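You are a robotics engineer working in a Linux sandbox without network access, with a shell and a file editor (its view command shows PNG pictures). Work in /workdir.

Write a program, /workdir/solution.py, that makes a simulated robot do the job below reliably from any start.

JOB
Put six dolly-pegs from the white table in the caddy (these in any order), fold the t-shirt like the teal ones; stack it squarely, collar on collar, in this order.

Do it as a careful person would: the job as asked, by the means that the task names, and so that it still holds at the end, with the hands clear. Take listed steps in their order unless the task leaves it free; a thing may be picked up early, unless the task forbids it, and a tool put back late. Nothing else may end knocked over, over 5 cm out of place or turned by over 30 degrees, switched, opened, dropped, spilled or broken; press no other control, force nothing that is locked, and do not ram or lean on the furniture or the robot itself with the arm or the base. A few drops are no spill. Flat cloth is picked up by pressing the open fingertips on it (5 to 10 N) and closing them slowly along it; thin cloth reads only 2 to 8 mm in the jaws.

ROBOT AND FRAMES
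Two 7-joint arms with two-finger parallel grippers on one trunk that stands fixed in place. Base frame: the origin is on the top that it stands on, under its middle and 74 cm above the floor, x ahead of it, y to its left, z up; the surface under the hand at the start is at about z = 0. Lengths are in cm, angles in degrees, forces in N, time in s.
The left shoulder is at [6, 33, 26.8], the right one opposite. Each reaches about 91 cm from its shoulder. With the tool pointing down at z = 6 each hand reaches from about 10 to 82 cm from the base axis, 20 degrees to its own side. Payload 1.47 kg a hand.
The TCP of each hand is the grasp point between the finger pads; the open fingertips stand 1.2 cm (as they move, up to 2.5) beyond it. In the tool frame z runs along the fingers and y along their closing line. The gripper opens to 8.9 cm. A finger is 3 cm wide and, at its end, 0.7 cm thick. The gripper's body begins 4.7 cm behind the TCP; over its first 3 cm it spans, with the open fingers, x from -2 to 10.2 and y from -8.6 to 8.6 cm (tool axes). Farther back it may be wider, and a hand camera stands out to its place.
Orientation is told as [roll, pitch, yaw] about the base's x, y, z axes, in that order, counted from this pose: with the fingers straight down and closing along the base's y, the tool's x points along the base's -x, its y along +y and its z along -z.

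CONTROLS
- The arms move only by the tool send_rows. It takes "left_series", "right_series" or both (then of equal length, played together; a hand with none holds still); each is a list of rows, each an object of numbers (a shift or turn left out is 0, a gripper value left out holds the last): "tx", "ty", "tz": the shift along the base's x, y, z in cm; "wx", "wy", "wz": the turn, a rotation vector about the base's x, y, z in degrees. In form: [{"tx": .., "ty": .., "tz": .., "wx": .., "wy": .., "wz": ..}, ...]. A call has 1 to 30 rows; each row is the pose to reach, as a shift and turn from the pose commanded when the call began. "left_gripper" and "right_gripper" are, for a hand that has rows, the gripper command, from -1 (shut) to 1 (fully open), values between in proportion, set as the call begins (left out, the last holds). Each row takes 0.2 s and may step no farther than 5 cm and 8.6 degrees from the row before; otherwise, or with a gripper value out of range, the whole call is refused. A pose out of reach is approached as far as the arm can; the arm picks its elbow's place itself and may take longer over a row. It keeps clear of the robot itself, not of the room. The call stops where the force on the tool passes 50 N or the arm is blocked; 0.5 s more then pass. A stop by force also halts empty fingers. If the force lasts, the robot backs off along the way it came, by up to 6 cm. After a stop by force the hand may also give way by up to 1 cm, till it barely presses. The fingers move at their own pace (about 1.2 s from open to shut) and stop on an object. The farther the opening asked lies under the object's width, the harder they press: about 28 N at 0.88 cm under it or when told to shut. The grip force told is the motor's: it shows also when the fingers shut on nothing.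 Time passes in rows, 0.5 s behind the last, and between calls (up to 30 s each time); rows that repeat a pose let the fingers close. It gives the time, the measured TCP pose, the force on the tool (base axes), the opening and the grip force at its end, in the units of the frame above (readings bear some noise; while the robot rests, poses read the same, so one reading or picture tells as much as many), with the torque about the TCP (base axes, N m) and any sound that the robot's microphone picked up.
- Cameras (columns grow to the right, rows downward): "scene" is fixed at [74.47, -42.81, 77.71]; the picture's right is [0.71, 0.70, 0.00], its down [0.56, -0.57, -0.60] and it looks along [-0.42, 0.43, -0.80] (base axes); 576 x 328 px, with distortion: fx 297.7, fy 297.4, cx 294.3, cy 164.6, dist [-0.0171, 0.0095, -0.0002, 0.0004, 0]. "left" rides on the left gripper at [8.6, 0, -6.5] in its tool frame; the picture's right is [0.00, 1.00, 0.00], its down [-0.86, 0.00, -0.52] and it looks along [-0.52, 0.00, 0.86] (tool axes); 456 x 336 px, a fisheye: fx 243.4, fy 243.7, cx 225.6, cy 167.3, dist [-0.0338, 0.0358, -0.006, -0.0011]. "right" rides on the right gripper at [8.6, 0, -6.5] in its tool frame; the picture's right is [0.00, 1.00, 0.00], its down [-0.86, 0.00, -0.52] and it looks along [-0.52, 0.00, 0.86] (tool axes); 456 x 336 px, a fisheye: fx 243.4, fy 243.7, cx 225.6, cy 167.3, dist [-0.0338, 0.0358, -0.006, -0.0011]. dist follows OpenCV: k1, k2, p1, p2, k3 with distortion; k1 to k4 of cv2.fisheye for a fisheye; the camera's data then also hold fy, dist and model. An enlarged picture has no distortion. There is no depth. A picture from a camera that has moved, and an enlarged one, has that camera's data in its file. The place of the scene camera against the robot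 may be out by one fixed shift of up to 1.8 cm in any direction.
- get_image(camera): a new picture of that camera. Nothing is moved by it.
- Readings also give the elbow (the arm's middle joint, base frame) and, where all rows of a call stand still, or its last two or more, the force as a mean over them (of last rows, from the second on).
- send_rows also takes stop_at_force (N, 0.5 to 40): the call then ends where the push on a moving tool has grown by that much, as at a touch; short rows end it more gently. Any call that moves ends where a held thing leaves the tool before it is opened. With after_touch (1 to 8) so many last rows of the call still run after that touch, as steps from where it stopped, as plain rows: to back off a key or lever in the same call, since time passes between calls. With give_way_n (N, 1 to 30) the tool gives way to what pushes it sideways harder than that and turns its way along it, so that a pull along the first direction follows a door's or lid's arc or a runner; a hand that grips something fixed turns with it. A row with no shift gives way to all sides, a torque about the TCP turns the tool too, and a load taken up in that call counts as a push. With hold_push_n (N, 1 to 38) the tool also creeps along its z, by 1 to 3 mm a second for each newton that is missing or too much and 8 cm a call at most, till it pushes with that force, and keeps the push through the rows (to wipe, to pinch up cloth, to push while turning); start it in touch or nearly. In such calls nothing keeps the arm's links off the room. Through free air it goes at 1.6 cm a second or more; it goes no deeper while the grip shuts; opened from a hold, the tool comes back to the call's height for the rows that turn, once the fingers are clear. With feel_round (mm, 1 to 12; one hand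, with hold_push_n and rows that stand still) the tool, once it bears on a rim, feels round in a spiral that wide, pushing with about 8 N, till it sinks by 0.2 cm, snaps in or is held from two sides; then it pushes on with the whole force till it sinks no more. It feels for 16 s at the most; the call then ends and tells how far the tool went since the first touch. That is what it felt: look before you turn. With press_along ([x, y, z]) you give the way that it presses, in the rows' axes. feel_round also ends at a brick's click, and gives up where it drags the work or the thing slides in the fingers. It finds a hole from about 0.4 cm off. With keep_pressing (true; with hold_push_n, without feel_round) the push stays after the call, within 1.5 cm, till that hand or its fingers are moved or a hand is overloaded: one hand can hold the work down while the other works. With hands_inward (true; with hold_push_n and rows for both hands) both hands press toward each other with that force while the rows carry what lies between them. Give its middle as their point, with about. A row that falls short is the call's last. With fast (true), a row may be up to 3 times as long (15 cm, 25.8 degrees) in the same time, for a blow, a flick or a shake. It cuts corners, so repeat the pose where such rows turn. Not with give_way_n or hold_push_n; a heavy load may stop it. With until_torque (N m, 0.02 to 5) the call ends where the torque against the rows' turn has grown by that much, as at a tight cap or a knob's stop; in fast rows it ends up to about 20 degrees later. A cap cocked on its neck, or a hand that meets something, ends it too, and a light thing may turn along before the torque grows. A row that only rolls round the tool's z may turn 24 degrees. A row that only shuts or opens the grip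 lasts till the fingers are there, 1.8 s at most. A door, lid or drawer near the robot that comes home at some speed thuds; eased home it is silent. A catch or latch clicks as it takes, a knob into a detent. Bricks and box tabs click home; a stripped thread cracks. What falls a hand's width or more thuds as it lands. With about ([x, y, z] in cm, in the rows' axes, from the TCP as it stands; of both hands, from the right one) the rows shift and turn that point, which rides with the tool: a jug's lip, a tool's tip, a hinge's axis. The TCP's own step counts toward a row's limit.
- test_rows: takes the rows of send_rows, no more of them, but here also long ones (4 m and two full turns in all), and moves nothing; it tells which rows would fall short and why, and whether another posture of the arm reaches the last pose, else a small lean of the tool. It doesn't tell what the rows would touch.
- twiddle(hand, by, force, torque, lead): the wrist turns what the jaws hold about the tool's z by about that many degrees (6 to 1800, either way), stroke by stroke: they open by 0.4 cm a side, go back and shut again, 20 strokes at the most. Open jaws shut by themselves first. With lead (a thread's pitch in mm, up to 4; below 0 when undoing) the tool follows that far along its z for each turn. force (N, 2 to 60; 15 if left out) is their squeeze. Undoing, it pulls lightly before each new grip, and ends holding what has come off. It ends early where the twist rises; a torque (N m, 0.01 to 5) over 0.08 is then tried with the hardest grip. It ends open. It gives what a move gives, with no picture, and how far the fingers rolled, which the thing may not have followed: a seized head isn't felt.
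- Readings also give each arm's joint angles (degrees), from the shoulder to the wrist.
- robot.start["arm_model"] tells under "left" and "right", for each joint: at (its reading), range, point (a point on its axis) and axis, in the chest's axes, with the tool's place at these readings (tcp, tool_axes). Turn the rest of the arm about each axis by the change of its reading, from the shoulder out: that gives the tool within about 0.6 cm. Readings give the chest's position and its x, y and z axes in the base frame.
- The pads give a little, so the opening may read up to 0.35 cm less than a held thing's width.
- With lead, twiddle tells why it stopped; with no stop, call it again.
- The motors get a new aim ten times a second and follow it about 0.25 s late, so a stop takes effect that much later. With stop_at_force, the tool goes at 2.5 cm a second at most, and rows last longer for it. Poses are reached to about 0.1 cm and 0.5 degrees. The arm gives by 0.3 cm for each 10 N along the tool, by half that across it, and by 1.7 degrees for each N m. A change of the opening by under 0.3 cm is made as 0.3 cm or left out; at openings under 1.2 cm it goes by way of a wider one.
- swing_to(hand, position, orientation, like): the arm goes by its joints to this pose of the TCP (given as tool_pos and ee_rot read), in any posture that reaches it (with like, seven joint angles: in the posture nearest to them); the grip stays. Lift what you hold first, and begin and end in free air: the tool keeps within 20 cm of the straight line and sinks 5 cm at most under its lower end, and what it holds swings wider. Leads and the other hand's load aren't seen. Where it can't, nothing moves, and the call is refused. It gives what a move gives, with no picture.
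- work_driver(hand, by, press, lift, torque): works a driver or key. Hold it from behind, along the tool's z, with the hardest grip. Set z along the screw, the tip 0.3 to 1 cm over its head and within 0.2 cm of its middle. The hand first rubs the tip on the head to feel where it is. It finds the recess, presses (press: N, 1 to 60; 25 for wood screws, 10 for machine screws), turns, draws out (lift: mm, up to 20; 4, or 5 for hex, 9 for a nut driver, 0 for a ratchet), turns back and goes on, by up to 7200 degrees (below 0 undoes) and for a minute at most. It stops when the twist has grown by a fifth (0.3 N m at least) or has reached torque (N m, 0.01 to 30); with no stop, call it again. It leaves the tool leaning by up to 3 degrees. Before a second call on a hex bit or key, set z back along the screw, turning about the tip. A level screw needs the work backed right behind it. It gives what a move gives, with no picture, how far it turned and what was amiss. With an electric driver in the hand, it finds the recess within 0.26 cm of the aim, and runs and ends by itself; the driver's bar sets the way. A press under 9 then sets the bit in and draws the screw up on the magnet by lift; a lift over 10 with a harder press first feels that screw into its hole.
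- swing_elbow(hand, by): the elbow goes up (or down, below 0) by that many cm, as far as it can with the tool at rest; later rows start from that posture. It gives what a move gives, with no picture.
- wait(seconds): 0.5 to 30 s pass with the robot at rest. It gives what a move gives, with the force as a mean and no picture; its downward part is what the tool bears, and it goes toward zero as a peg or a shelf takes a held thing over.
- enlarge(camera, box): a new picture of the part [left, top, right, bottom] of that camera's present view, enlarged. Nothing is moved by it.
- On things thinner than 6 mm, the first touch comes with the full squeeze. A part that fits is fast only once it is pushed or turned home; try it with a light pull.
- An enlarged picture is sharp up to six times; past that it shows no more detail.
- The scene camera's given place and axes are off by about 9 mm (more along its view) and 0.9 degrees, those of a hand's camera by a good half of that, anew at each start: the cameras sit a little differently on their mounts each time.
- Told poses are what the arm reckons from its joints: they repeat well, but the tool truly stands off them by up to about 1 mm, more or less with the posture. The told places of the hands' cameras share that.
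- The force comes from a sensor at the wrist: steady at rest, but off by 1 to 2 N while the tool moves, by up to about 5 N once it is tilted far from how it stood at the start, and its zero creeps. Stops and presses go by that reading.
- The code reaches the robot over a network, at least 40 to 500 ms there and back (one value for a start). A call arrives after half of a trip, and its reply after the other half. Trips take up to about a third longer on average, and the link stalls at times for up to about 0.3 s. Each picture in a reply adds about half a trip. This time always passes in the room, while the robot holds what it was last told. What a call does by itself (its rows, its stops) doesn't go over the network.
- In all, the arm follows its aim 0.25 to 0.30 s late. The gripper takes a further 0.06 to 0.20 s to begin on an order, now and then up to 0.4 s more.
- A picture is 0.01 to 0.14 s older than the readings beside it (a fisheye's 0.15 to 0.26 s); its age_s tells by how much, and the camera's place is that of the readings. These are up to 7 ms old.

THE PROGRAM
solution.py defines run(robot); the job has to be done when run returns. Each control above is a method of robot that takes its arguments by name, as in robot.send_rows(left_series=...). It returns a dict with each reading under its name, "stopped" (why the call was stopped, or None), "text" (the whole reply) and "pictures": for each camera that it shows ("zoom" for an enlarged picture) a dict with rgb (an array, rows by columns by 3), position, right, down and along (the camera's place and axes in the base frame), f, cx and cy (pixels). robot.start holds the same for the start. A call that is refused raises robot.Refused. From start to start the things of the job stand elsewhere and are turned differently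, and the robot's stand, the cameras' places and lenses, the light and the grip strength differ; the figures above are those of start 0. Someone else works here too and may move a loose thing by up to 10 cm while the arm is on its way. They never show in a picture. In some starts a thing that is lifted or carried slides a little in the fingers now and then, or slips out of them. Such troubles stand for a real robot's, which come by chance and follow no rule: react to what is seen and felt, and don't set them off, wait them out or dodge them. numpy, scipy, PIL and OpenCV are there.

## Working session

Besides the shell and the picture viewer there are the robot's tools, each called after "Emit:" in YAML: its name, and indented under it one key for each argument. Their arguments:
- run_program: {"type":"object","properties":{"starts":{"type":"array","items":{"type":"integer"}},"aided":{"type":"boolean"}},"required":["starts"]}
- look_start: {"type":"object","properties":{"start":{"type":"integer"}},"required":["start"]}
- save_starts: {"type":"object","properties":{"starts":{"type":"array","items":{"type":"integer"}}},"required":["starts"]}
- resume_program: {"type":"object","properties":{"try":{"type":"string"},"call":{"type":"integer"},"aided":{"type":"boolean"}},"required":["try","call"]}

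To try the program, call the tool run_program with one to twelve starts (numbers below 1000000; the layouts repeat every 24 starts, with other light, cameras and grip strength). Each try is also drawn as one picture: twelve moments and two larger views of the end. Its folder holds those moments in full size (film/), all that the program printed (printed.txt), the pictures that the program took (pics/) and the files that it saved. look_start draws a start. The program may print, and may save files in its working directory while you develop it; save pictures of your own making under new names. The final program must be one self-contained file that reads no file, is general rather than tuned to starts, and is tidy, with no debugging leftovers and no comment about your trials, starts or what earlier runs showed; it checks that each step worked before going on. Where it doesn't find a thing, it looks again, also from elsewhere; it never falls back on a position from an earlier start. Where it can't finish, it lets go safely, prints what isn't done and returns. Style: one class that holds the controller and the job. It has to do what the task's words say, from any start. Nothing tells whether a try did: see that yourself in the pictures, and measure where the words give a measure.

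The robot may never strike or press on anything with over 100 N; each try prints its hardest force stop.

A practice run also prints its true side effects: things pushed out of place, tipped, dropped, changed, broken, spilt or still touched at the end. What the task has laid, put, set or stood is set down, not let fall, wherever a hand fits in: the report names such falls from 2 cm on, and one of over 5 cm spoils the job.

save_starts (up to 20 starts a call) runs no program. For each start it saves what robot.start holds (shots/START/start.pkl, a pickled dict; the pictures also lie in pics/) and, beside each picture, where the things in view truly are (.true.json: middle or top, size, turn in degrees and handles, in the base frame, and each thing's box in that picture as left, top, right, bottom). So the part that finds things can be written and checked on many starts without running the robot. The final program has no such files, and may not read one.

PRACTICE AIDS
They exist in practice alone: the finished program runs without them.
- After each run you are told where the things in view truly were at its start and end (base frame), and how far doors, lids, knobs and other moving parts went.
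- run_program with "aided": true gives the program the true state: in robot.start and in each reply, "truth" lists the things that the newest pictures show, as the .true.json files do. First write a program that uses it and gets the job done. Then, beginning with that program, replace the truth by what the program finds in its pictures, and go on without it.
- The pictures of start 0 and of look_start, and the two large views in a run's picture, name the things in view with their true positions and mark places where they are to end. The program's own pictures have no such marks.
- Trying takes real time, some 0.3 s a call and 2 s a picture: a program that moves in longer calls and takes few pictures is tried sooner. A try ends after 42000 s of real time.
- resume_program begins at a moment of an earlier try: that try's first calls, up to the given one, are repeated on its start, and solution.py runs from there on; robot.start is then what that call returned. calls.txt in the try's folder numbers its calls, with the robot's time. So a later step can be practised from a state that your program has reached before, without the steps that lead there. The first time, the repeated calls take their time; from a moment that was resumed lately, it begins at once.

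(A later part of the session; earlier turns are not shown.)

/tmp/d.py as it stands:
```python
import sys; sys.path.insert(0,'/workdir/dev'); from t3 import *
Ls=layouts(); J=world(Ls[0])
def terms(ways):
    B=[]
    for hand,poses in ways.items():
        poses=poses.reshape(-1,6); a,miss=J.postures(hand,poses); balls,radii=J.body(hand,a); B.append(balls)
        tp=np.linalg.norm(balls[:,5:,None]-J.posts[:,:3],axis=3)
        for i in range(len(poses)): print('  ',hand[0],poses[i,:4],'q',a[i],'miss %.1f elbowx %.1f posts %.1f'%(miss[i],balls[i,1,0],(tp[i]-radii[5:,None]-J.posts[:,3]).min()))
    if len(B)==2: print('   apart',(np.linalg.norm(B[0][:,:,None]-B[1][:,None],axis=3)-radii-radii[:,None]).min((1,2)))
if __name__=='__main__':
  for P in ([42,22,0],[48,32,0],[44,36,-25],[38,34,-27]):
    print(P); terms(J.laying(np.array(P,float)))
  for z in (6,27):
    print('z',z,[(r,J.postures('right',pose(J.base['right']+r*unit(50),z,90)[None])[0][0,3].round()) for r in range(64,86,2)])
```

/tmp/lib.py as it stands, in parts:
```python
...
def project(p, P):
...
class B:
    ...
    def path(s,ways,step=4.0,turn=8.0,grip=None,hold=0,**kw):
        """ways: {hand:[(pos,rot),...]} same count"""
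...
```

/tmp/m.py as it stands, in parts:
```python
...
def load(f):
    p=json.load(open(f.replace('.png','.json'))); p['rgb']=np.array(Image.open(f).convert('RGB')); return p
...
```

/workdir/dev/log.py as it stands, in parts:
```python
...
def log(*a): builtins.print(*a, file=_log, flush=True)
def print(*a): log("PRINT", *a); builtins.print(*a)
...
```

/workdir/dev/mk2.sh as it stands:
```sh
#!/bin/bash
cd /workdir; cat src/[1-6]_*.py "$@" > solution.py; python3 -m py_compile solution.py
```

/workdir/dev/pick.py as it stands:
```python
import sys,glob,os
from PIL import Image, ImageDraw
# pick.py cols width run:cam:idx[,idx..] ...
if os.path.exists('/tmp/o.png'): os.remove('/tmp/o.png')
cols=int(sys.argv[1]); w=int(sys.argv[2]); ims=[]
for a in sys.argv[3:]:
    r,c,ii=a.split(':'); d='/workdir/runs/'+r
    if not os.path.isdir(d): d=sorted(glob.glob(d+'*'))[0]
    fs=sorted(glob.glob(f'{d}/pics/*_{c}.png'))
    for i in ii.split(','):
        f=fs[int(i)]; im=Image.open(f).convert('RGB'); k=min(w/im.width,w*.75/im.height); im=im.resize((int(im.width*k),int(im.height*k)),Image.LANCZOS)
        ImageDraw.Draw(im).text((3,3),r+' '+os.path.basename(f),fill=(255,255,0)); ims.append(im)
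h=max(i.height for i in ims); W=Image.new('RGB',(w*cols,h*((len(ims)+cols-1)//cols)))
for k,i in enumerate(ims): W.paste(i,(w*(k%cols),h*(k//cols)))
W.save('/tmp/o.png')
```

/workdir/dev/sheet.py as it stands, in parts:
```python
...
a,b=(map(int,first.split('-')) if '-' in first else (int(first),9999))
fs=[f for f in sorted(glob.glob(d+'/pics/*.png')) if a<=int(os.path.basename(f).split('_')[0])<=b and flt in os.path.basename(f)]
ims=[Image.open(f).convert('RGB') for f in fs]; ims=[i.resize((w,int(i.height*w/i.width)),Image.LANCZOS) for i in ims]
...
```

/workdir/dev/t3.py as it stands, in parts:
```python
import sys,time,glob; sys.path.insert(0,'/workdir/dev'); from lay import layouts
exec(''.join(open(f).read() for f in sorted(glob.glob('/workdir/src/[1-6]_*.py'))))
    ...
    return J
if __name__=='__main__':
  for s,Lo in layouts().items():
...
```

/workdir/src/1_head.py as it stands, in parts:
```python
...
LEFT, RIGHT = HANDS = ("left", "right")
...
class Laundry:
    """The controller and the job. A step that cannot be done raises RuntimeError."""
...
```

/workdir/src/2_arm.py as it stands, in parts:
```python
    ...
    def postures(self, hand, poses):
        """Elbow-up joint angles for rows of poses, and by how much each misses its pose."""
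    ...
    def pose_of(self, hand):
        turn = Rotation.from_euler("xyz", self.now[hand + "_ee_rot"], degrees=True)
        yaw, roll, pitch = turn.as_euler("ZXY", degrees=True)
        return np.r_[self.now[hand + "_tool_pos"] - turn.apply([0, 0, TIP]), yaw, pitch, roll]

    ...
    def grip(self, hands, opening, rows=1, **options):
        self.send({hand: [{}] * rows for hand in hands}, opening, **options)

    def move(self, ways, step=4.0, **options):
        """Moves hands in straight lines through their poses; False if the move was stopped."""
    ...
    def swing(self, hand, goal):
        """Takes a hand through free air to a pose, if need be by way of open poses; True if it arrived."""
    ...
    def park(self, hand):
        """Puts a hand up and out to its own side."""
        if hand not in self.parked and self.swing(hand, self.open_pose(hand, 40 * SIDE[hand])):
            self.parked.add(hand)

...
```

```bash
cd /workdir; sed -n 371,388p runs/013_start6/log.txt | cut -c1-420; tail -5 runs/013_start6/calls.txt | cut -c1-200; python3 - <<'E'
import pickle,numpy as np
st=pickle.load(open('shots/6/start.pkl','rb')); m=st['arm_model']['left']
for k in m: print(k,m[k])
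E
python3 dev/pick.py 3 600 013_start6:right:-1 013_start6:left:-4,-2
```

```text
fetch_pile [] -> None 
  swing left [ 35.1  57.4  28.  220.    0.    0. ] ok [-38. -19.  -1. 124.  -0.  76.   0.] 
  send 1 5.0 {} [1387 t=558] l [  35.1   57.5   28.  -140.1    0.1    0.2] F[-0.1, -0.4, 0.3] w5.0 g0.0 | r [ 35.1 -57.5  28.  140.1   0.   -0.1] F[0.3, 0.7, 0.9] w5.0 g0.2
  swing left [ 31.3   8.6  14.2 160.    5.    0. ] ok [ 44. -22.   1. 150.  -2.  47.  27.] 
  swing right [ 57.1  -0.7  14.2 160.   -5.    0. ] ok [30. 32.  0. 83.  4. 68. 49.] 
  pic left 61
in_place ['left', 'strip', 2] -> True 
  send 7 None {} [1435 t=567] l [ 37.    6.6   1.2 160.1   4.9   0. ] F[0.3, -0.7, 0.1] w5.0 g0.0 | r [ 51.4   1.4   1.3 160.3  -4.9   0.1] F[0.7, 0.3, 0.8] w5.0 g0.1
  send 3 5.0 {'hold_push_n': 8, 'press_along': [0, 0, -1]} [1484 t=569] l [ 37.    6.6   0.3 160.1   4.9   0. ] F[-0.6, -0.1, 1.5] w5.0 g0.1 | r [ 51.6   1.4   0.5 160.2  -5.2   0. ] F[1.1, 0.7, 2.2] w5.0 g0.6
  send 3 5.0 {'hold_push_n': 8, 'press_along': [0, 0, -1]} [1535 t=570] l [ 37.    6.5   0.1 160.2   5.1   0. ] F[-0.7, 1.1, 6.5] w5.03 g0.7 | r [ 51.6   1.5   0.3 160.3  -5.1  -0.1] F[-0.3, -0.6, 7.7] w5.03 g1.2
  send 2 0 {'hold_push_n': 8, 'press_along': [0, 0, -1]} [1689 t=573] l [ 37.1   6.4   0.4 160.2   5.7   0. ] F[0.7, -0.7, 7.7] w0.52 g28.3 | r [ 51.5   1.6   0.5 160.3  -5.    0. ] F[0.5, 0.6, 8.3] w0.7 g17.7
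pinch  -> True 
  send 26 None {} [1958 t=579] l [21.5 51.9 26.5 96.7 29.2 -0.2] F[0.5, -2.2, -0.5] w0.52 g27.5 | r [ 23.4  36.2  26.6  96.7 -30.    0.3] F[0.2, 3.2, 0.0] w0.63 g15.3
  send 1 0 {} [1988 t=581] l [21.5 51.9 26.5 96.7 29.2 -0.2] F[0.3, -2.3, -0.6] w0.52 g28.3 | r [ 23.3  36.2  26.6  96.8 -30.2   0.3] F[0.1, 3.2, 0.4] w0.63 g15.2
  send 11 None {} [2064 t=583] l [36.3 53.5 12.  96.7 30.   0.9] F[0.8, -1.2, -0.1] w0.52 g28.0 | r [ 38.1  38.   12.2  96.6 -30.   -0.3] F[1.6, 1.4, 0.2] w0.63 g15.9 STOP stopped in row 10 (left hand): the arm was blocked (forearm on something outside); the commanded pose is now the measured one
  send 1 3.0 {} [2096 t=585] l [36.4 53.5 12.1 96.7 29.8  0.4] F[0.3, 0.3, 0.1] w3.0 g0.1 | r [ 38.1  38.   12.1  96.9 -30.   -0.2] F[0.8, 0.0, 0.8] w3.03 g0.1 STOP stopped in row 1 (left hand): the arm was blocked (forearm on something outside); the commanded pose is now the measured one
  send 5 None {} [2124 t=586] l [37.3 53.5 26.1 96.6 29.8  0.4] F[0.4, 0.4, 0.1] w3.0 g0.0 | r [ 39.   38.2  25.9  96.8 -29.9  -0.2] F[1.2, 0.9, -0.1] w3.03 g0.2
  send 1 8.9 {} [2126 t=588] l [37.3 53.5 26.1 96.6 29.8  0.4] F[0.5, 0.3, -0.3] w8.88 g0.0 | r [ 39.   38.1  26.1  96.9 -30.   -0.2] F[0.9, 0.3, 0.6] w3.03 g0.1
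298 631.5 s swing_to
299 631.8 s get_image
300 635.7 s swing_to
301 640.0 s swing_to
302 640.4 s get_image
at [34.92, -7.67, 6.01, 114.58, 0.85, 73.06, -139.31]
range [[-175.0, 175.0], [-116.0, 118.0], [-175.0, 175.0], [-3.0, 181.0], [-175.0, 175.0], [-95.0, 178.0], [-175.0, 175.0]]
point [[6.0, 33.0, 0.0], [6.0, 33.0, 0.0], [2.79, 35.24, 29.04], [6.72, 31.83, 29.74], [33.22, 8.93, 27.17], [33.22, 8.93, 27.17], [38.99, 3.98, 17.47]]
axis [[0.0, 0.0, -1.0], [0.5724, 0.82, 0.0], [0.1095, -0.0764, -0.9911], [0.6544, 0.756, 0.014], [-0.7259, 0.623, 0.2914], [0.6512, 0.7589, -0.0002], [0.0003, 0.0001, 1.0]]
slides [False, False, False, False, False, False, False]
tcp [38.99, 3.98, 2.49]
tool_axes [[-1.0, -0.001, 0.0003], [-0.001, 1.0, -0.0001], [-0.0003, -0.0001, -1.0]]
```

View /workdir/runs/013_start6/film.png

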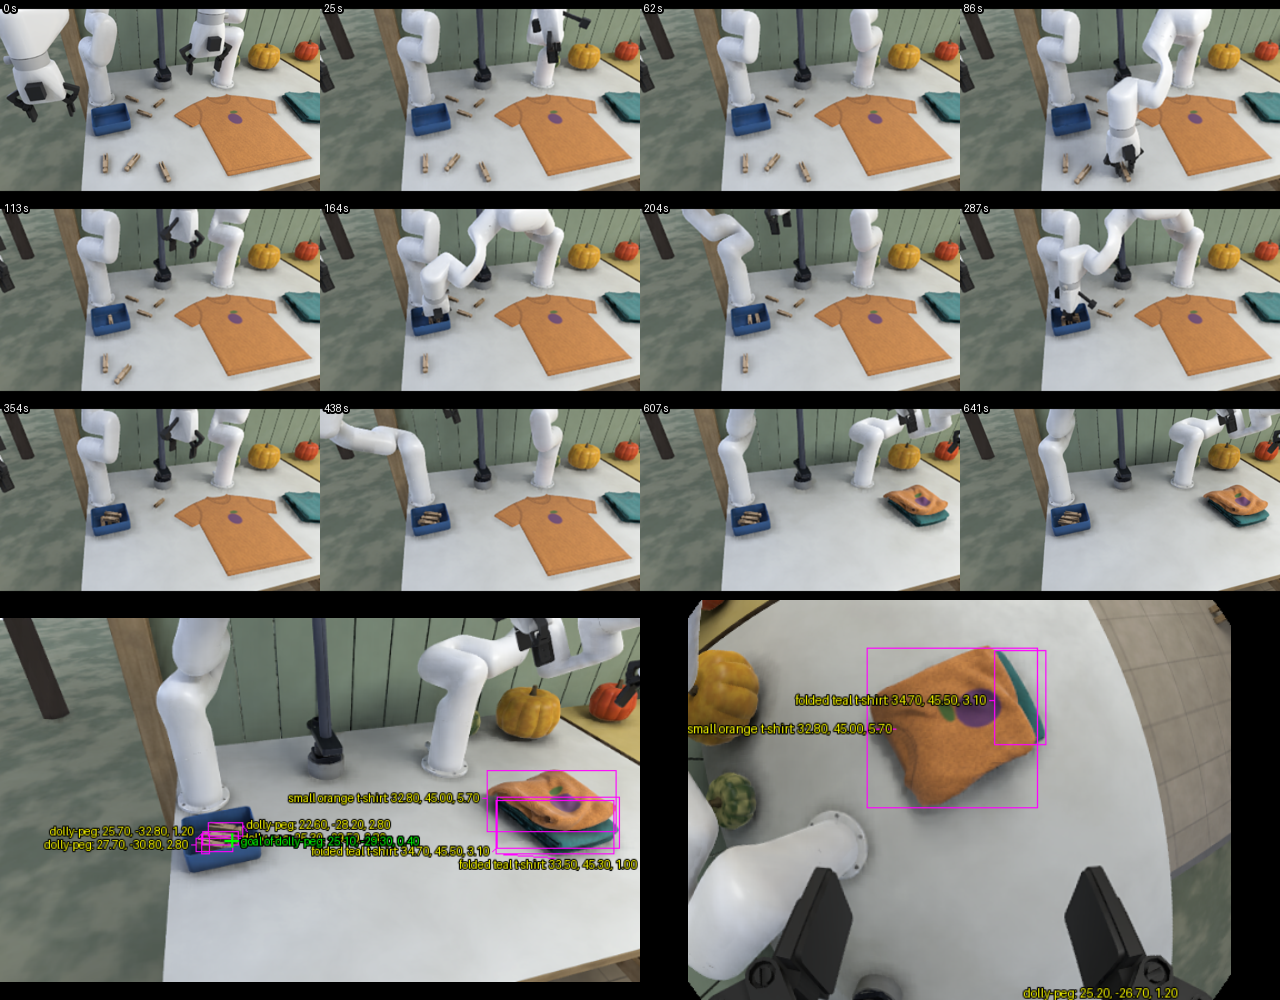

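```bash
cd /workdir; cat > dev/neat.py <<'E'
# neat.py run start... : strip and stack in their own frames
import sys,glob,re,ast,os; sys.path.insert(0,'/workdir/dev'); from cam import *
def unit(a): return np.array([np.cos(np.radians(a)),np.sin(np.radians(a))])
def view(f,place,L,W,z,s=12):
    p=load(f); U,V=np.meshgrid(np.arange(-L,L,1/s),np.arange(-W,W,1/s),indexing='ij')
    P=place[:2]+U[...,None]*unit(place[2])+V[...,None]*unit(place[2]+90)
    uv=project(p,np.dstack([P,np.full_like(U,z)])).astype(np.float32)
    return cv2.remap(p['rgb'],uv[...,0],uv[...,1],cv2.INTER_CUBIC)
def rect(im,l,w,col,s=12):
    c=np.array(im.shape[1::-1])/2; cv2.rectangle(im,tuple((c-[w*s/2,l*s/2]).astype(int).tolist()),tuple((c+[w*s/2,l*s/2]).astype(int).tolist()),col,1)
def events(d):
    fs=[f for f in sorted(glob.glob(d+'/pics/*.png'),key=lambda f:int(os.path.basename(f).split('_')[0])) if not os.path.basename(f).startswith('000')]
    out=[];n=0
    for l in open(d+'/log.txt'):
        if l.startswith('  pic'): n=int(l.split()[2])
        m=re.match(r"measure \['(\w+)'.*-> (\{.*\})",l)
        if m: out.append((m[1],ast.literal_eval(m[2]),n))
    return out,fs
if __name__=='__main__':
  cols=[]
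  for st in sys.argv[2:]:
    d=glob.glob(f'/workdir/runs/{sys.argv[1]}_start{st}')[0]; ev,fs=events(d)
    npic=max(e[2] for e in ev); tot=int([l for l in open(d+'/log.txt') if l.startswith('  pic')][-1].split()[2]); F=lambda n:fs[n-tot-1]
    ims=[np.zeros((600,336,3),np.uint8),np.zeros((360,336,3),np.uint8)]
    S=[e for e in ev if e[0]=='strip']; K=[i for i,e in enumerate(ev) if e[0]=='stack']
    if S: ims[0]=view(F(S[0][2]),np.array(S[0][1]['place']),25,14,.8); rect(ims[0],44,18,(255,255,0)); cv2.putText(ims[0],f"{st} {S[0][1]['size']}",(3,14),0,.5,(0,0,255))
    if K:
        e=ev[K[0]]; P=[x for x in ev[:K[0]] if x[0]=='pile'][-1]
        ims[1]=view(F(e[2]),np.array(P[1]['place']),15,14,5.5); rect(ims[1],21.5,17.75,(0,255,255)); rect(ims[1],24,20.25,(255,0,0)); cv2.putText(ims[1],f"{e[1]['size']}",(3,14),0,.5,(0,0,255))
    cols.append(np.vstack(ims))
  Image.fromarray(np.hstack(cols)).save('/tmp/o.png')
E
python3 dev/neat.py 013 8 11 16 6
```

```text
(no output)
```

View /tmp/o.png

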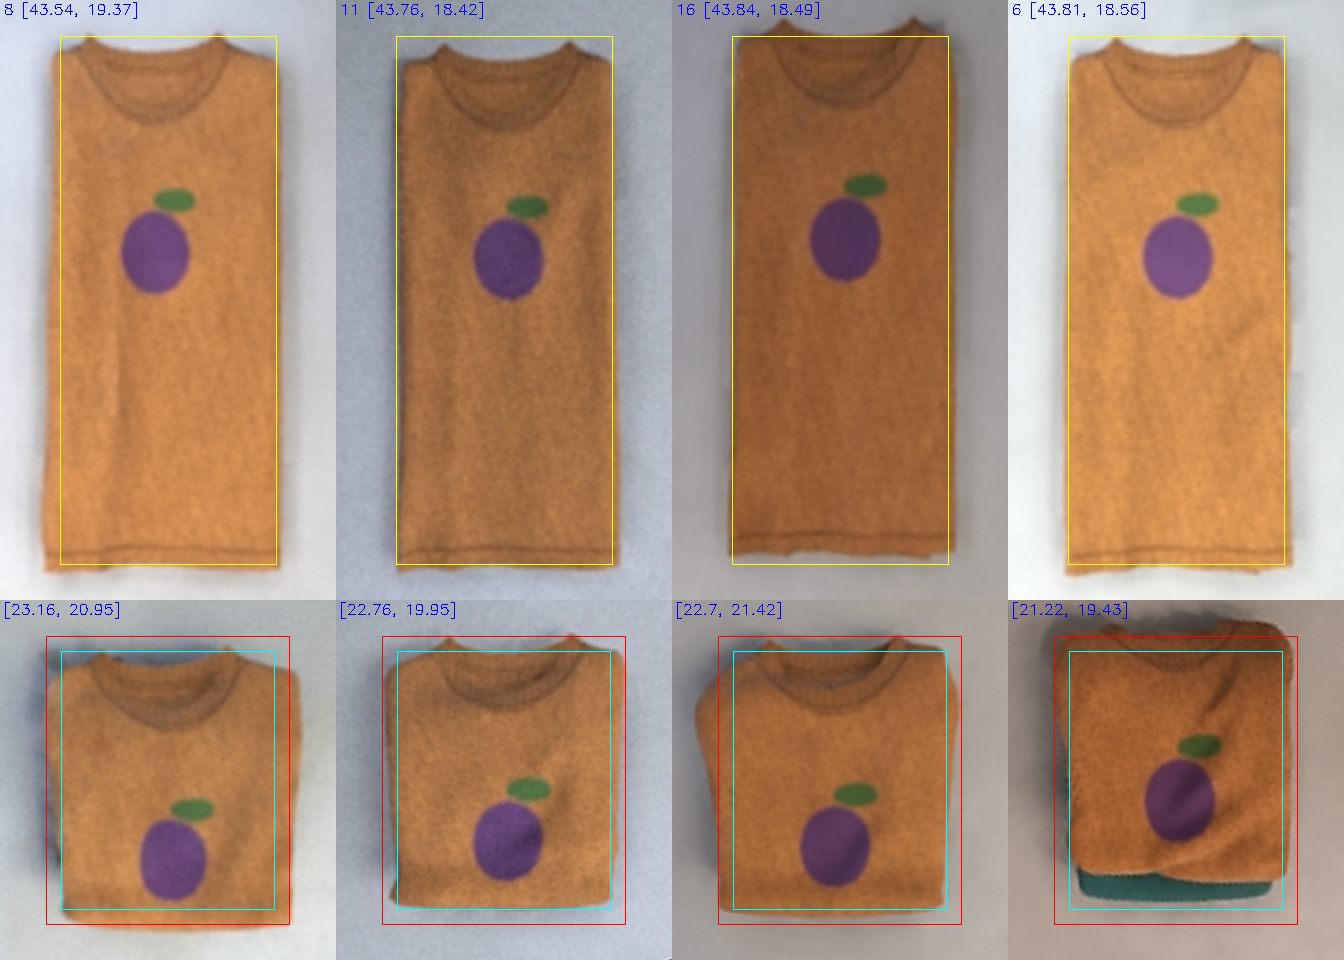

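```bash
cd /workdir; cat > dev/e13.py <<'E'
def run(robot):
    J = Laundry(robot); np.set_printoptions(precision=0, suppress=True, linewidth=200)
    f = open('log.txt', 'w')
    def st(tag):
        print(tag, *[f"{h[0]} q{np.array(J.now[h+'_joint angles'])} e{np.array(J.now[h+'_elbow'])} model{J.postures(h, J.pose_of(h)[None])[0][0][:2]}" for h in HANDS], J.now.get('stopped') or '', f"t{J.now['clock']:.1f}", file=f, flush=True)
    a = {LEFT: np.array([37, 6.6, 14, 160, 5, 0.]), RIGHT: np.array([51.5, 1.4, 14, 160, -5, 0.])}
    b = {LEFT: np.array([37, 6.6, 27, 160, 30, 0.]), RIGHT: np.array([51.5, 1.4, 27, 160, -30, 0.])}
    c = {LEFT: np.array([21.5, 51.9, 27, 96.7, 30, 0.]), RIGHT: np.array([23.4, 36.2, 27, 96.7, -30, 0.])}
    for fix in (0, 1):
        for h in HANDS: J.park(h)
        J.grip(HANDS, 0)
        for h in HANDS: J.swing(h, a[h])
        st('start')
        J.move(b); st('up')
        for s in np.linspace(0, 1, 7)[1:]:
            J.move({h: b[h] + s * (c[h] - b[h]) for h in HANDS}, step=3); st('carry')
            if fix:
                try:
                    J.now = robot.swing_elbow(hand=LEFT, by=10); st('  elbow'); print('     ', J.now['text'][:150].replace('\n', ' '), J.pose_of(LEFT), file=f)
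                except robot.Refused as e: print('  refused', e, file=f)
        if not fix:
            for s in np.linspace(1, 0, 4)[1:]:
                J.move({h: b[h] + s * (c[h] - b[h]) for h in HANDS}, step=3); st('back')
E
bash dev/mk2.sh dev/e13.py; python3 - <<'E'
exec(open('/tmp/d.py').read().split("if __name__")[0])
terms({LEFT:np.array([[74.5,10.9,13.7,181,0,0],[73,5.8,13.7,177,0,0],[68.5,10.9,13.7,181,0,0]])})
E
grep -B6 -A4 "STOP.*force" runs/013_start1/log.txt | grep -B6 -A4 "50 N\|passed" | cut -c1-330 | head -30
```

```text
   l [ 74.  11.  14. 181.] q [18. 63.  0. 32.  0. 85. 19.] miss 0.9 elbowx 30.8 posts 40.1
   l [ 73.   6.  14. 177.] q [22. 60.  0. 37.  0. 82. 19.] miss 1.2 elbowx 29.5 posts 39.8
   l [ 68.  11.  14. 181.] q [19. 43.  0. 66.  0. 71. 20.] miss 0.0 elbowx 24.8 posts 36.4
take_peg  -> ['left', [32.7, -21.8, 2.8, 92.8, 20.0, 0.0], True] 
  swing left [ 32.6 -19.7  13.9  92.8  20.    0. ] ok [ 60.  15.   1. 116.  16.  32. -38.] 
  pic left 43
in_place ['left', 'caddy', 5.0] -> True 
  send 11 None {'stop_at_force': 6} [ 387 t=320] l [ 32.7 -21.8   4.9  92.9  19.9   0. ] F[-0.1, -0.3, -0.2] w1.59 g28.6 | r [ 35.1 -57.4  28.  140.1   0.    0. ] F[0.0, 0.2, -0.4] w8.88 g0.1
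  send 16 None {'stop_at_force': 3.5} [ 393 t=323] l [ 32.7 -21.9   3.   92.9  19.9   0. ] F[-0.5, -0.7, 0.6] w1.59 g28.3 | r [ 35.1 -57.4  28.  140.1   0.    0. ] F[0.0, 0.1, -0.2] w8.88 g0.0 STOP stopped in row 11 (left hand): the force on the tool changed by as much as was asked; the commanded pose now lies on the row's line,
  send 1 2.3 {} [ 396 t=324] l [ 32.7 -21.9   3.   92.4  20.    0.1] F[-0.4, -0.4, 0.2] w2.32 g0.1 | r [ 35.1 -57.4  28.  140.1   0.    0. ] F[0.0, 0.1, -0.1] w8.88 g0.0 STOP stopped in row 1 (left hand): the force on the tool passed its limit at 52 N (the readings are from after the stop); the commanded pose is now the measured
  send 6 None {} [ 398 t=326] l [ 32.6 -19.7  13.9  92.8  20.   -0.2] F[-0.4, -0.3, 0.1] w2.32 g0.0 | r [ 35.1 -57.4  28.  140.1   0.    0. ] F[0.0, 0.1, -0.1] w8.88 g0.1
set_peg_down ['left', [32.7, -21.8, 2.8, 92.8, 20.0, 0.0], True] -> True 
  send 1 8.9 {} [ 400 t=328] l [ 32.6 -19.8  13.9  92.7  20.   -0.1] F[-0.3, -0.4, 0.1] w8.88 g0.0 | r [ 35.1 -57.4  28.  140.1   0.    0. ] F[0.0, 0.0, 0.0] w8.88 g0.0
  swing left [ 27.5 -16.8  22.9 113.3  17.    0. ] ok [ 65.  -0.   2. 119.  -0.  44.   0.] 
```

Emit:
run_program:
  starts: [6]

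```text
start 6: the program ran to its end; ended at 75 s after 33 calls; force stops 0; side effects: none; picture: runs/014_start6/film.png
truly, at the start (base frame, cm): dolly-peg middle [46.3, -32.3, 0.8], turned -93.0 degrees; caddy top [25.1, -29.2, 0.4], turned 94.0 degrees; dolly-peg middle [54.6, -13.1, 0.8], turned -83.0 degrees; dolly-peg middle [22.9, -14.5, 0.8], turned -42.0 degrees; dolly-peg middle [48.3, -23.2, 0.8], turned -134.0 degrees; dolly-peg middle [16.6, -6.0, 0.8], turned 41.0 degrees; dolly-peg middle [10.1, -18.5, 0.8], turned -45.0 degrees; small orange t-shirt middle [38.4, 24.0, 0.2], its own corners (two of the hem, then the upper outer ends) [[61.1, 6.8, 0.2], [62.0, 40.0, 0.2], [27.6, 49.5, 0.3], [26.3, -0.9, 0.3]], the middle of its top edge [18.1, 24.5, 0.2], 100% lying open; caddy middle [25.1, -29.2, 2.5], turned 94.0 degrees
truly, at the end (base frame, cm): dolly-peg middle [46.3, -32.3, 0.8], turned -93.0 degrees; caddy top [25.1, -29.2, 0.4], turned 94.0 degrees; dolly-peg middle [54.6, -13.1, 0.8], turned -83.0 degrees; dolly-peg middle [22.9, -14.5, 0.8], turned -42.0 degrees; dolly-peg middle [48.3, -23.2, 0.8], turned -134.0 degrees; dolly-peg middle [16.6, -6.0, 0.8], turned 41.0 degrees; dolly-peg middle [10.1, -18.5, 0.8], turned -45.0 degrees; small orange t-shirt middle [38.4, 24.0, 0.2], its own corners (two of the hem, then the upper outer ends) [[61.1, 6.8, 0.2], [62.0, 40.0, 0.2], [27.6, 49.5, 0.3], [26.3, -0.9, 0.3]], the middle of its top edge [18.1, 24.5, 0.2], 100% lying open; folded teal t-shirt middle [37.8, 62.5, 3.1], turned 78.0 degrees; folded teal t-shirt middle [36.8, 62.6, 1.0], turned 75.0 degrees; yellow pumpkin middle [-8.0, 68.0, 7.9], turned -75.0 degrees; striped squash middle [-12.0, 48.0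, 5.1], turned -35.0 degrees
```

```bash
cd /workdir; cat runs/014_start6/log.txt | cut -c1-230; grep -n "STOP" runs/013_start1/log.txt | cut -c1-330
```

```text
start l q[ 40. -11.   1. 141.  -2.  45.  23.] e[ 6. 33. 57.] model[ 41. -11.] r q[36. 25. -0. 94.  5. 64. 53.] e[ 20. -23.  51.] model[35. 25.]  t16.3
up l q[ 37. -37.   8. 149. -12.  40.  32.] e[-5. 41. 53.] model[ 46. -36.] r q[ 24.  44.   4.  44.  20. 111.  52.] e[ 28. -23.  44.] model[26. 44.]  t18.4
carry l q[ 42. -56.  -6. 159. -12.  47.  13.] e[-9. 48. 48.] model[ 35. -55.] r q[29. 32.  4. 65. 25. 96. 64.] e[ 23. -23.  49.] model[32. 32.]  t20.7
carry l q[ 40. -75. -19. 164. -15.  60.  -7.] e[-14.  52.  39.] model[ 12. -70.] r q[35. 24.  5. 79. 28. 84. 76.] e[ 19. -23.  51.] model[39. 24.]  t22.2
carry l q[ 37. -87. -32. 160. -20.  77. -26.] e[-16.  52.  33.] model[-23. -69.] r q[42. 20.  6. 87. 29. 71. 91.] e[ 17. -23.  53.] model[47. 20.]  t23.6
carry l q[ 35. -93. -42. 152. -25.  92. -42.] e[-16.  53.  29.] model[-49. -55.] r q[ 50.  18.   8.  91.  28.  59. 107.] e[ 14. -22.  53.] model[56. 18.]  t25.5
carry l q[ 37. -94. -48. 140. -29. 106. -58.] e[-15.  54.  28.] model[-61. -39.] r q[ 58.  20.   8.  90.  23.  49. 126.] e[ 13. -20.  53.] model[65. 20.]  t27.8
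carry l q[ 42. -94. -51. 125. -33. 119. -73.] e[-13.  56.  28.] model[-67. -23.] r q[ 69.  25.   5.  83.  14.  45. 148.] e[ 12. -17.  51.] model[73. 25.]  t29.4
back l q[ 35. -93. -42. 152. -25.  92. -43.] e[-16.  53.  29.] model[-48. -55.] r q[ 49.  18.   8.  91.  28.  59. 107.] e[ 15. -22.  53.] model[56. 18.]  t31.5
back l q[ 40. -75. -20. 164. -16.  60.  -6.] e[-14.  52.  39.] model[ 12. -70.] r q[34. 24.  6. 79. 28. 83. 76.] e[ 20. -23.  51.] model[39. 24.]  t34.4
back l q[ 38. -36.   8. 149. -12.  40.  32.] e[-5. 41. 53.] model[ 46. -36.] r q[ 24.  44.   6.  44.  19. 111.  53.] e[ 28. -23.  44.] model[26. 45.]  t36.6
start l q[ 40. -11.   1. 141.  -2.  45.  22.] e[ 6. 33. 57.] model[ 41. -11.] r q[35. 25.  0. 94.  4. 64. 53.] e[ 20. -23.  51.] model[35. 25.]  t51.8
up l q[ 37. -37.   8. 149. -12.  40.  32.] e[-5. 41. 53.] model[ 46. -36.] r q[ 24.  46.   5.  42.  20. 112.  53.] e[ 28. -23.  44.] model[26. 46.]  t54.5
carry l q[ 42. -56.  -7. 159. -12.  47.  13.] e[-9. 48. 48.] model[ 34. -55.] r q[29. 32.  5. 66. 24. 96. 63.] e[ 23. -23.  49.] model[32. 31.]  t56.9
  elbow l q[ 42. -56.  -7. 159. -12.  47.  13.] e[-9. 48. 48.] model[ 34. -55.] r q[29. 32.  5. 66. 24. 96. 63.] e[ 23. -23.  49.] model[32. 32.]  t58.1
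      clock: 58.1 left_tool_pos: [33.41, 14.89, 29.2] left_ee_rot: [0.2, 29.8, 149.7] left_ft_force: [0.3, -0.2, -0.2] left_torque: [0.03, 0.03, 0.01] left_ [ 34.  14.  27. 150.  30.   0.]
carry l q[ 40. -75. -19. 164. -15.  60.  -7.] e[-14.  52.  39.] model[ 13. -71.] r q[35. 24.  6. 78. 27. 83. 76.] e[ 20. -23.  51.] model[39. 24.]  t59.7
  elbow l q[ 28. -72. -11. 164.  -1.  59. -19.] e[-17.  46.  41.] model[ 13. -70.] r q[35. 24.  6. 79. 27. 83. 76.] e[ 20. -23.  51.] model[39. 24.]  t61.2
      clock: 61.2 left_tool_pos: [30.82, 22.49, 29.16] left_ee_rot: [-0.2, 30.1, 138.9] left_ft_force: [0.8, -0.7, 0.0] left_torque: [0.08, 0.1, -0.01] left [ 32.  22.  27. 139.  30.  -0.]
carry l q[ 24. -80. -27. 161.  -8.  73. -38.] e[-19.  46.  36.] model[-23. -69.] r q[42. 20.  7. 86. 29. 71. 91.] e[ 17. -23.  53.] model[47. 20.]  t63.5
  elbow l q[-12. -70.  -6. 160.  22.  78. -69.] e[-19.  28.  42.] model[-23. -69.] r q[42. 20.  7. 86. 29. 71. 91.] e[ 17. -23.  53.] model[47. 20.]  t65.2
      clock: 65.2 left_tool_pos: [28.55, 30.16, 29.19] left_ee_rot: [0.1, 29.9, 128.2] left_ft_force: [1.0, -0.3, 0.2] left_torque: [0.05, 0.14, -0.04] left [ 29.  29.  27. 128.  30.   0.]
carry l q[-13. -62. -23. 153.  10.  85. -87.] e[-18.  30.  45.] model[-49. -55.] r q[ 49.  18.   8.  91.  28.  59. 107.] e[ 15. -22.  53.] model[56. 18.]  t67.0
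  elbow l q[ -36.  -56.   -8.  152.   22.   90. -103.] e[-12.  21.  47.] model[-49. -55.] r q[ 49.  18.   8.  91.  27.  59. 107.] e[ 15. -22.  53.] model[56. 18.]  t68.6
      clock: 68.6 left_tool_pos: [26.05, 37.94, 29.18] left_ee_rot: [-0.1, 30.1, 118.0] left_ft_force: [0.9, 0.1, 0.4] left_torque: [0.01, 0.12, -0.06] left [ 27.  37.  27. 118.  30.  -0.]
carry l q[ -34.  -42.  -20.  142.   12.   94. -121.] e[-8. 26. 52.] model[-61. -38.] r q[ 58.  20.   8.  90.  22.  49. 126.] e[ 13. -20.  53.] model[65. 20.]  t70.3
  elbow l q[ -44.  -40.  -12.  142.   16.   95. -126.] e[-5. 23. 53.] model[-61. -39.] r q[ 58.  20.   8.  90.  22.  49. 126.] e[ 13. -20.  53.] model[65. 20.]  t71.6
      clock: 71.6 left_tool_pos: [23.72, 45.46, 29.11] left_ee_rot: [0.2, 29.9, 107.2] left_ft_force: [0.4, 0.5, 0.2] left_torque: [-0.05, 0.05, -0.04] left [ 24.  44.  27. 107.  30.   0.]
carry l q[ -43.  -25.  -20.  129.    9.   98. -144.] e[-1. 29. 56.] model[-67. -23.] r q[ 68.  25.   6.  84.  14.  44. 148.] e[ 12. -17.  51.] model[73. 25.]  t73.3
  elbow l q[ -43.  -25.  -20.  129.    9.   98. -144.] e[-1. 29. 56.] model[-67. -23.] r q[ 68.  25.   6.  84.  14.  44. 148.] e[ 12. -17.  51.] model[73. 25.]  t74.7
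      clock: 74.7 left_tool_pos: [21.32, 53.17, 29.17] left_ee_rot: [0.0, 30.0, 96.7] left_ft_force: [0.6, 0.3, -0.1] left_torque: [-0.05, 0.08, -0.05] left [21. 52. 27. 97. 30.  0.]
81:  send 9 None {'stop_at_force': 3.5} [ 149 t=127] l [  35.2   57.4   28.  -139.9   -0.1    0. ] F[-0.3, 0.0, 0.0] w8.88 g0.1 | r [ 29.7 -21.9   1.    2.9  10.1   0.2] F[-0.5, 0.1, 0.7] w1.59 g28.0 STOP stopped in row 9 (right hand): the force on the tool changed by as much as was asked; the commanded pose now lies on the row'
103:  send 10 None {'stop_at_force': 3.5} [ 192 t=163] l [ 29.5 -18.9   0.7   3.   -0.    0.1] F[-0.3, -0.1, 0.8] w1.59 g27.7 | r [ 35.1 -57.4  28.1 140.3   0.   -0.1] F[-0.2, 0.2, 0.1] w8.88 g0.1 STOP stopped in row 10 (left hand): the force on the tool changed by as much as was asked; the commanded pose now lies on the row's l
130:  send 9 None {'stop_at_force': 3.5} [ 245 t=206] l [ 29.9 -25.1   1.3   2.7   9.9  -0.1] F[-0.3, -0.3, 0.5] w1.59 g27.8 | r [ 35.2 -57.4  28.  140.    0.1   0.2] F[-0.3, 0.3, 0.1] w8.88 g0.0 STOP stopped in row 9 (left hand): the force on the tool changed by as much as was asked; the commanded pose now lies on the row's lin
152:  send 16 None {'stop_at_force': 3.5} [ 291 t=242] l [  35.1   57.5   28.  -140.     0.1    0. ] F[-0.3, -0.3, -0.2] w8.88 g0.1 | r [ 29.8 -22.    2.4  92.5   0.2  10.1] F[-0.1, 0.1, 1.1] w1.59 g27.6 STOP stopped in row 12 (right hand): the force on the tool changed by as much as was asked; the commanded pose now lies on the
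173:  send 16 None {'stop_at_force': 3.5} [ 334 t=275] l [  35.1   57.5   28.  -140.     0.1    0. ] F[-0.4, -0.2, 0.1] w8.88 g0.1 | r [ 26.6 -22.2   2.6  92.9  10.   10. ] F[-0.3, 0.2, 0.8] w1.59 g27.7 STOP stopped in row 12 (right hand): the force on the tool changed by as much as was asked; the commanded pose now lies on the 
203:  send 16 None {'stop_at_force': 3.5} [ 393 t=323] l [ 32.7 -21.9   3.   92.9  19.9   0. ] F[-0.5, -0.7, 0.6] w1.59 g28.3 | r [ 35.1 -57.4  28.  140.1   0.    0. ] F[0.0, 0.1, -0.2] w8.88 g0.0 STOP stopped in row 11 (left hand): the force on the tool changed by as much as was asked; the commanded pose now lies on the row's l
204:  send 1 2.3 {} [ 396 t=324] l [ 32.7 -21.9   3.   92.4  20.    0.1] F[-0.4, -0.4, 0.2] w2.32 g0.1 | r [ 35.1 -57.4  28.  140.1   0.    0. ] F[0.0, 0.1, -0.1] w8.88 g0.0 STOP stopped in row 1 (left hand): the force on the tool passed its limit at 52 N (the readings are from after the stop); the commanded pose is now the meas
```

```bash
cd /workdir; cat > dev/cad.py <<'E'
import sys; sys.path.insert(0,'/workdir/dev'); from neat import *
rows=[]
for st in sys.argv[2:]:
    d=glob.glob(f'/workdir/runs/{sys.argv[1]}_start{st}')[0]; ev,fs=events(d)
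    tot=int([l for l in open(d+'/log.txt') if l.startswith('  pic')][-1].split()[2]); F=lambda n:fs[n-tot-1]
    C=[e for e in ev if e[0]=='caddy'][1:]; C=C[-8:] if len(sys.argv)<9 else C[-1:]
    ims=[view(F(e[2]),np.array(e[1]['place']),9,8,2) for e in C]; cv2.putText(ims[0],st,(3,14),0,.5,(255,0,0))
    rows.append(np.hstack(ims+[ims[0]*0]*((8-len(ims))*(len(sys.argv)<9))))
Image.fromarray(np.vstack(rows) if len(sys.argv)<9 else np.vstack([np.hstack((rows+[rows[0]*0]*12)[i:i+6]) for i in (0,6)])).save('/tmp/o.png')
E
python3 dev/cad.py 013 1 6 4; grep -E "^(take_peg|set_peg)" runs/013_start6/log.txt | cut -c1-120; grep -c FAILED runs/013_start*/log.txt; grep -n "FAILED" runs/013_start6/log.txt | head -5 | cut -c1-300
```

```text
take_peg  -> None 
take_peg  -> ['left', [25.0, -29.2, 0.9, 184.0, -8.0, 0.0], True] 
set_peg_down ['left', [25.0, -29.2, 0.9, 184.0, -8.0, 0.0], True] -> True 
take_peg  -> ['left', [24.9, -26.3, 1.2, 4.3, 20.0, 0.0], True] 
set_peg_down ['left', [24.9, -26.3, 1.2, 4.3, 20.0, 0.0], True] -> True 
take_peg  -> ['left', [25.4, -32.4, 0.9, 184.0, -8.0, 0.0], True] 
set_peg_down ['left', [25.4, -32.4, 0.9, 184.0, -8.0, 0.0], True] -> True 
take_peg  -> ['left', [25.2, -29.4, 2.5, 244.3, -8.0, 0.0], True] 
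set_peg_down ['left', [25.2, -29.4, 2.5, 244.3, -8.0, 0.0], True] -> True 
take_peg  -> ['left', [22.4, -28.0, 2.8, 244.0, -8.0, -10.0], True] 
set_peg_down ['left', [22.4, -28.0, 2.8, 244.0, -8.0, -10.0], True] -> True 
take_peg  -> ['left', [27.9, -30.7, 2.2, 63.9, 0.0, 0.0], True] 
set_peg_down ['left', [27.9, -30.7, 2.2, 63.9, 0.0, 0.0], True] -> True 
runs/013_start1/log.txt:1
runs/013_start11/log.txt:0
runs/013_start16/log.txt:4
runs/013_start4/log.txt:1
runs/013_start6/log.txt:89
runs/013_start8/log.txt:13
73:  swing left [ 23.4 -23.9  22.9 107.   17.    0. ] FAILED [ 128 t=113] l [ 26.1   0.8  28.  122.1   0.1   0. ] F[0.7, -0.5, 0.2] w8.88 g0.1 | r [ 35.2 -57.4  28.  140.    0.2   0. ] F[-0.1, 0.6, 0.2] w8.88 g0.2 [ 56. -19.   1. 124.   0.  76.  -0.] 
77:  swing left [ 22.6 -21.3  22.3 107.   23.7   0. ] FAILED [ 132 t=117] l [ 26.1   0.8  28.  122.1   0.1   0. ] F[0.6, -0.2, 0.4] w8.88 g0.1 | r [ 35.2 -57.4  28.  140.    0.2   0. ] F[0.0, 0.4, 0.2] w8.88 g0.0 [ 56. -19.   1. 124.   0.  76.  -0.] 
81:  swing left [ 22.9 -22.4  23.8 107.    9.    0. ] FAILED [ 135 t=120] l [ 26.1   0.8  28.  122.1   0.1   0. ] F[0.5, -0.6, 0.3] w8.88 g0.0 | r [ 35.2 -57.4  28.  140.    0.2   0. ] F[0.0, 0.5, 0.2] w8.88 g0.1 [ 56. -19.   1. 124.   0.  76.  -0.] 
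85:  swing left [ 23.4 -23.9  26.3 107.   17.    0. ] FAILED [ 138 t=123] l [ 26.1   0.8  28.  122.1   0.1   0. ] F[0.4, -0.7, 0.2] w8.88 g0.1 | r [ 35.2 -57.4  28.  140.    0.2   0. ] F[0.1, 0.5, 0.2] w8.88 g0.1 [ 56. -19.   1. 124.   0.  76.  -0.] 
114:  swing left [ 23.5 -24.   22.9 107.   17.    0. ] FAILED [ 197 t=175] l [ 26.1   0.8  28.  121.9  -0.1   0. ] F[-0.1, -0.4, 0.0] w8.88 g0.1 | r [ 35.1 -57.4  28.  140.    0.1   0.1] F[0.5, 0.2, 0.4] w8.88 g0.1 [ 54. -19.   3. 124.   1.  76.  -1.] 
```

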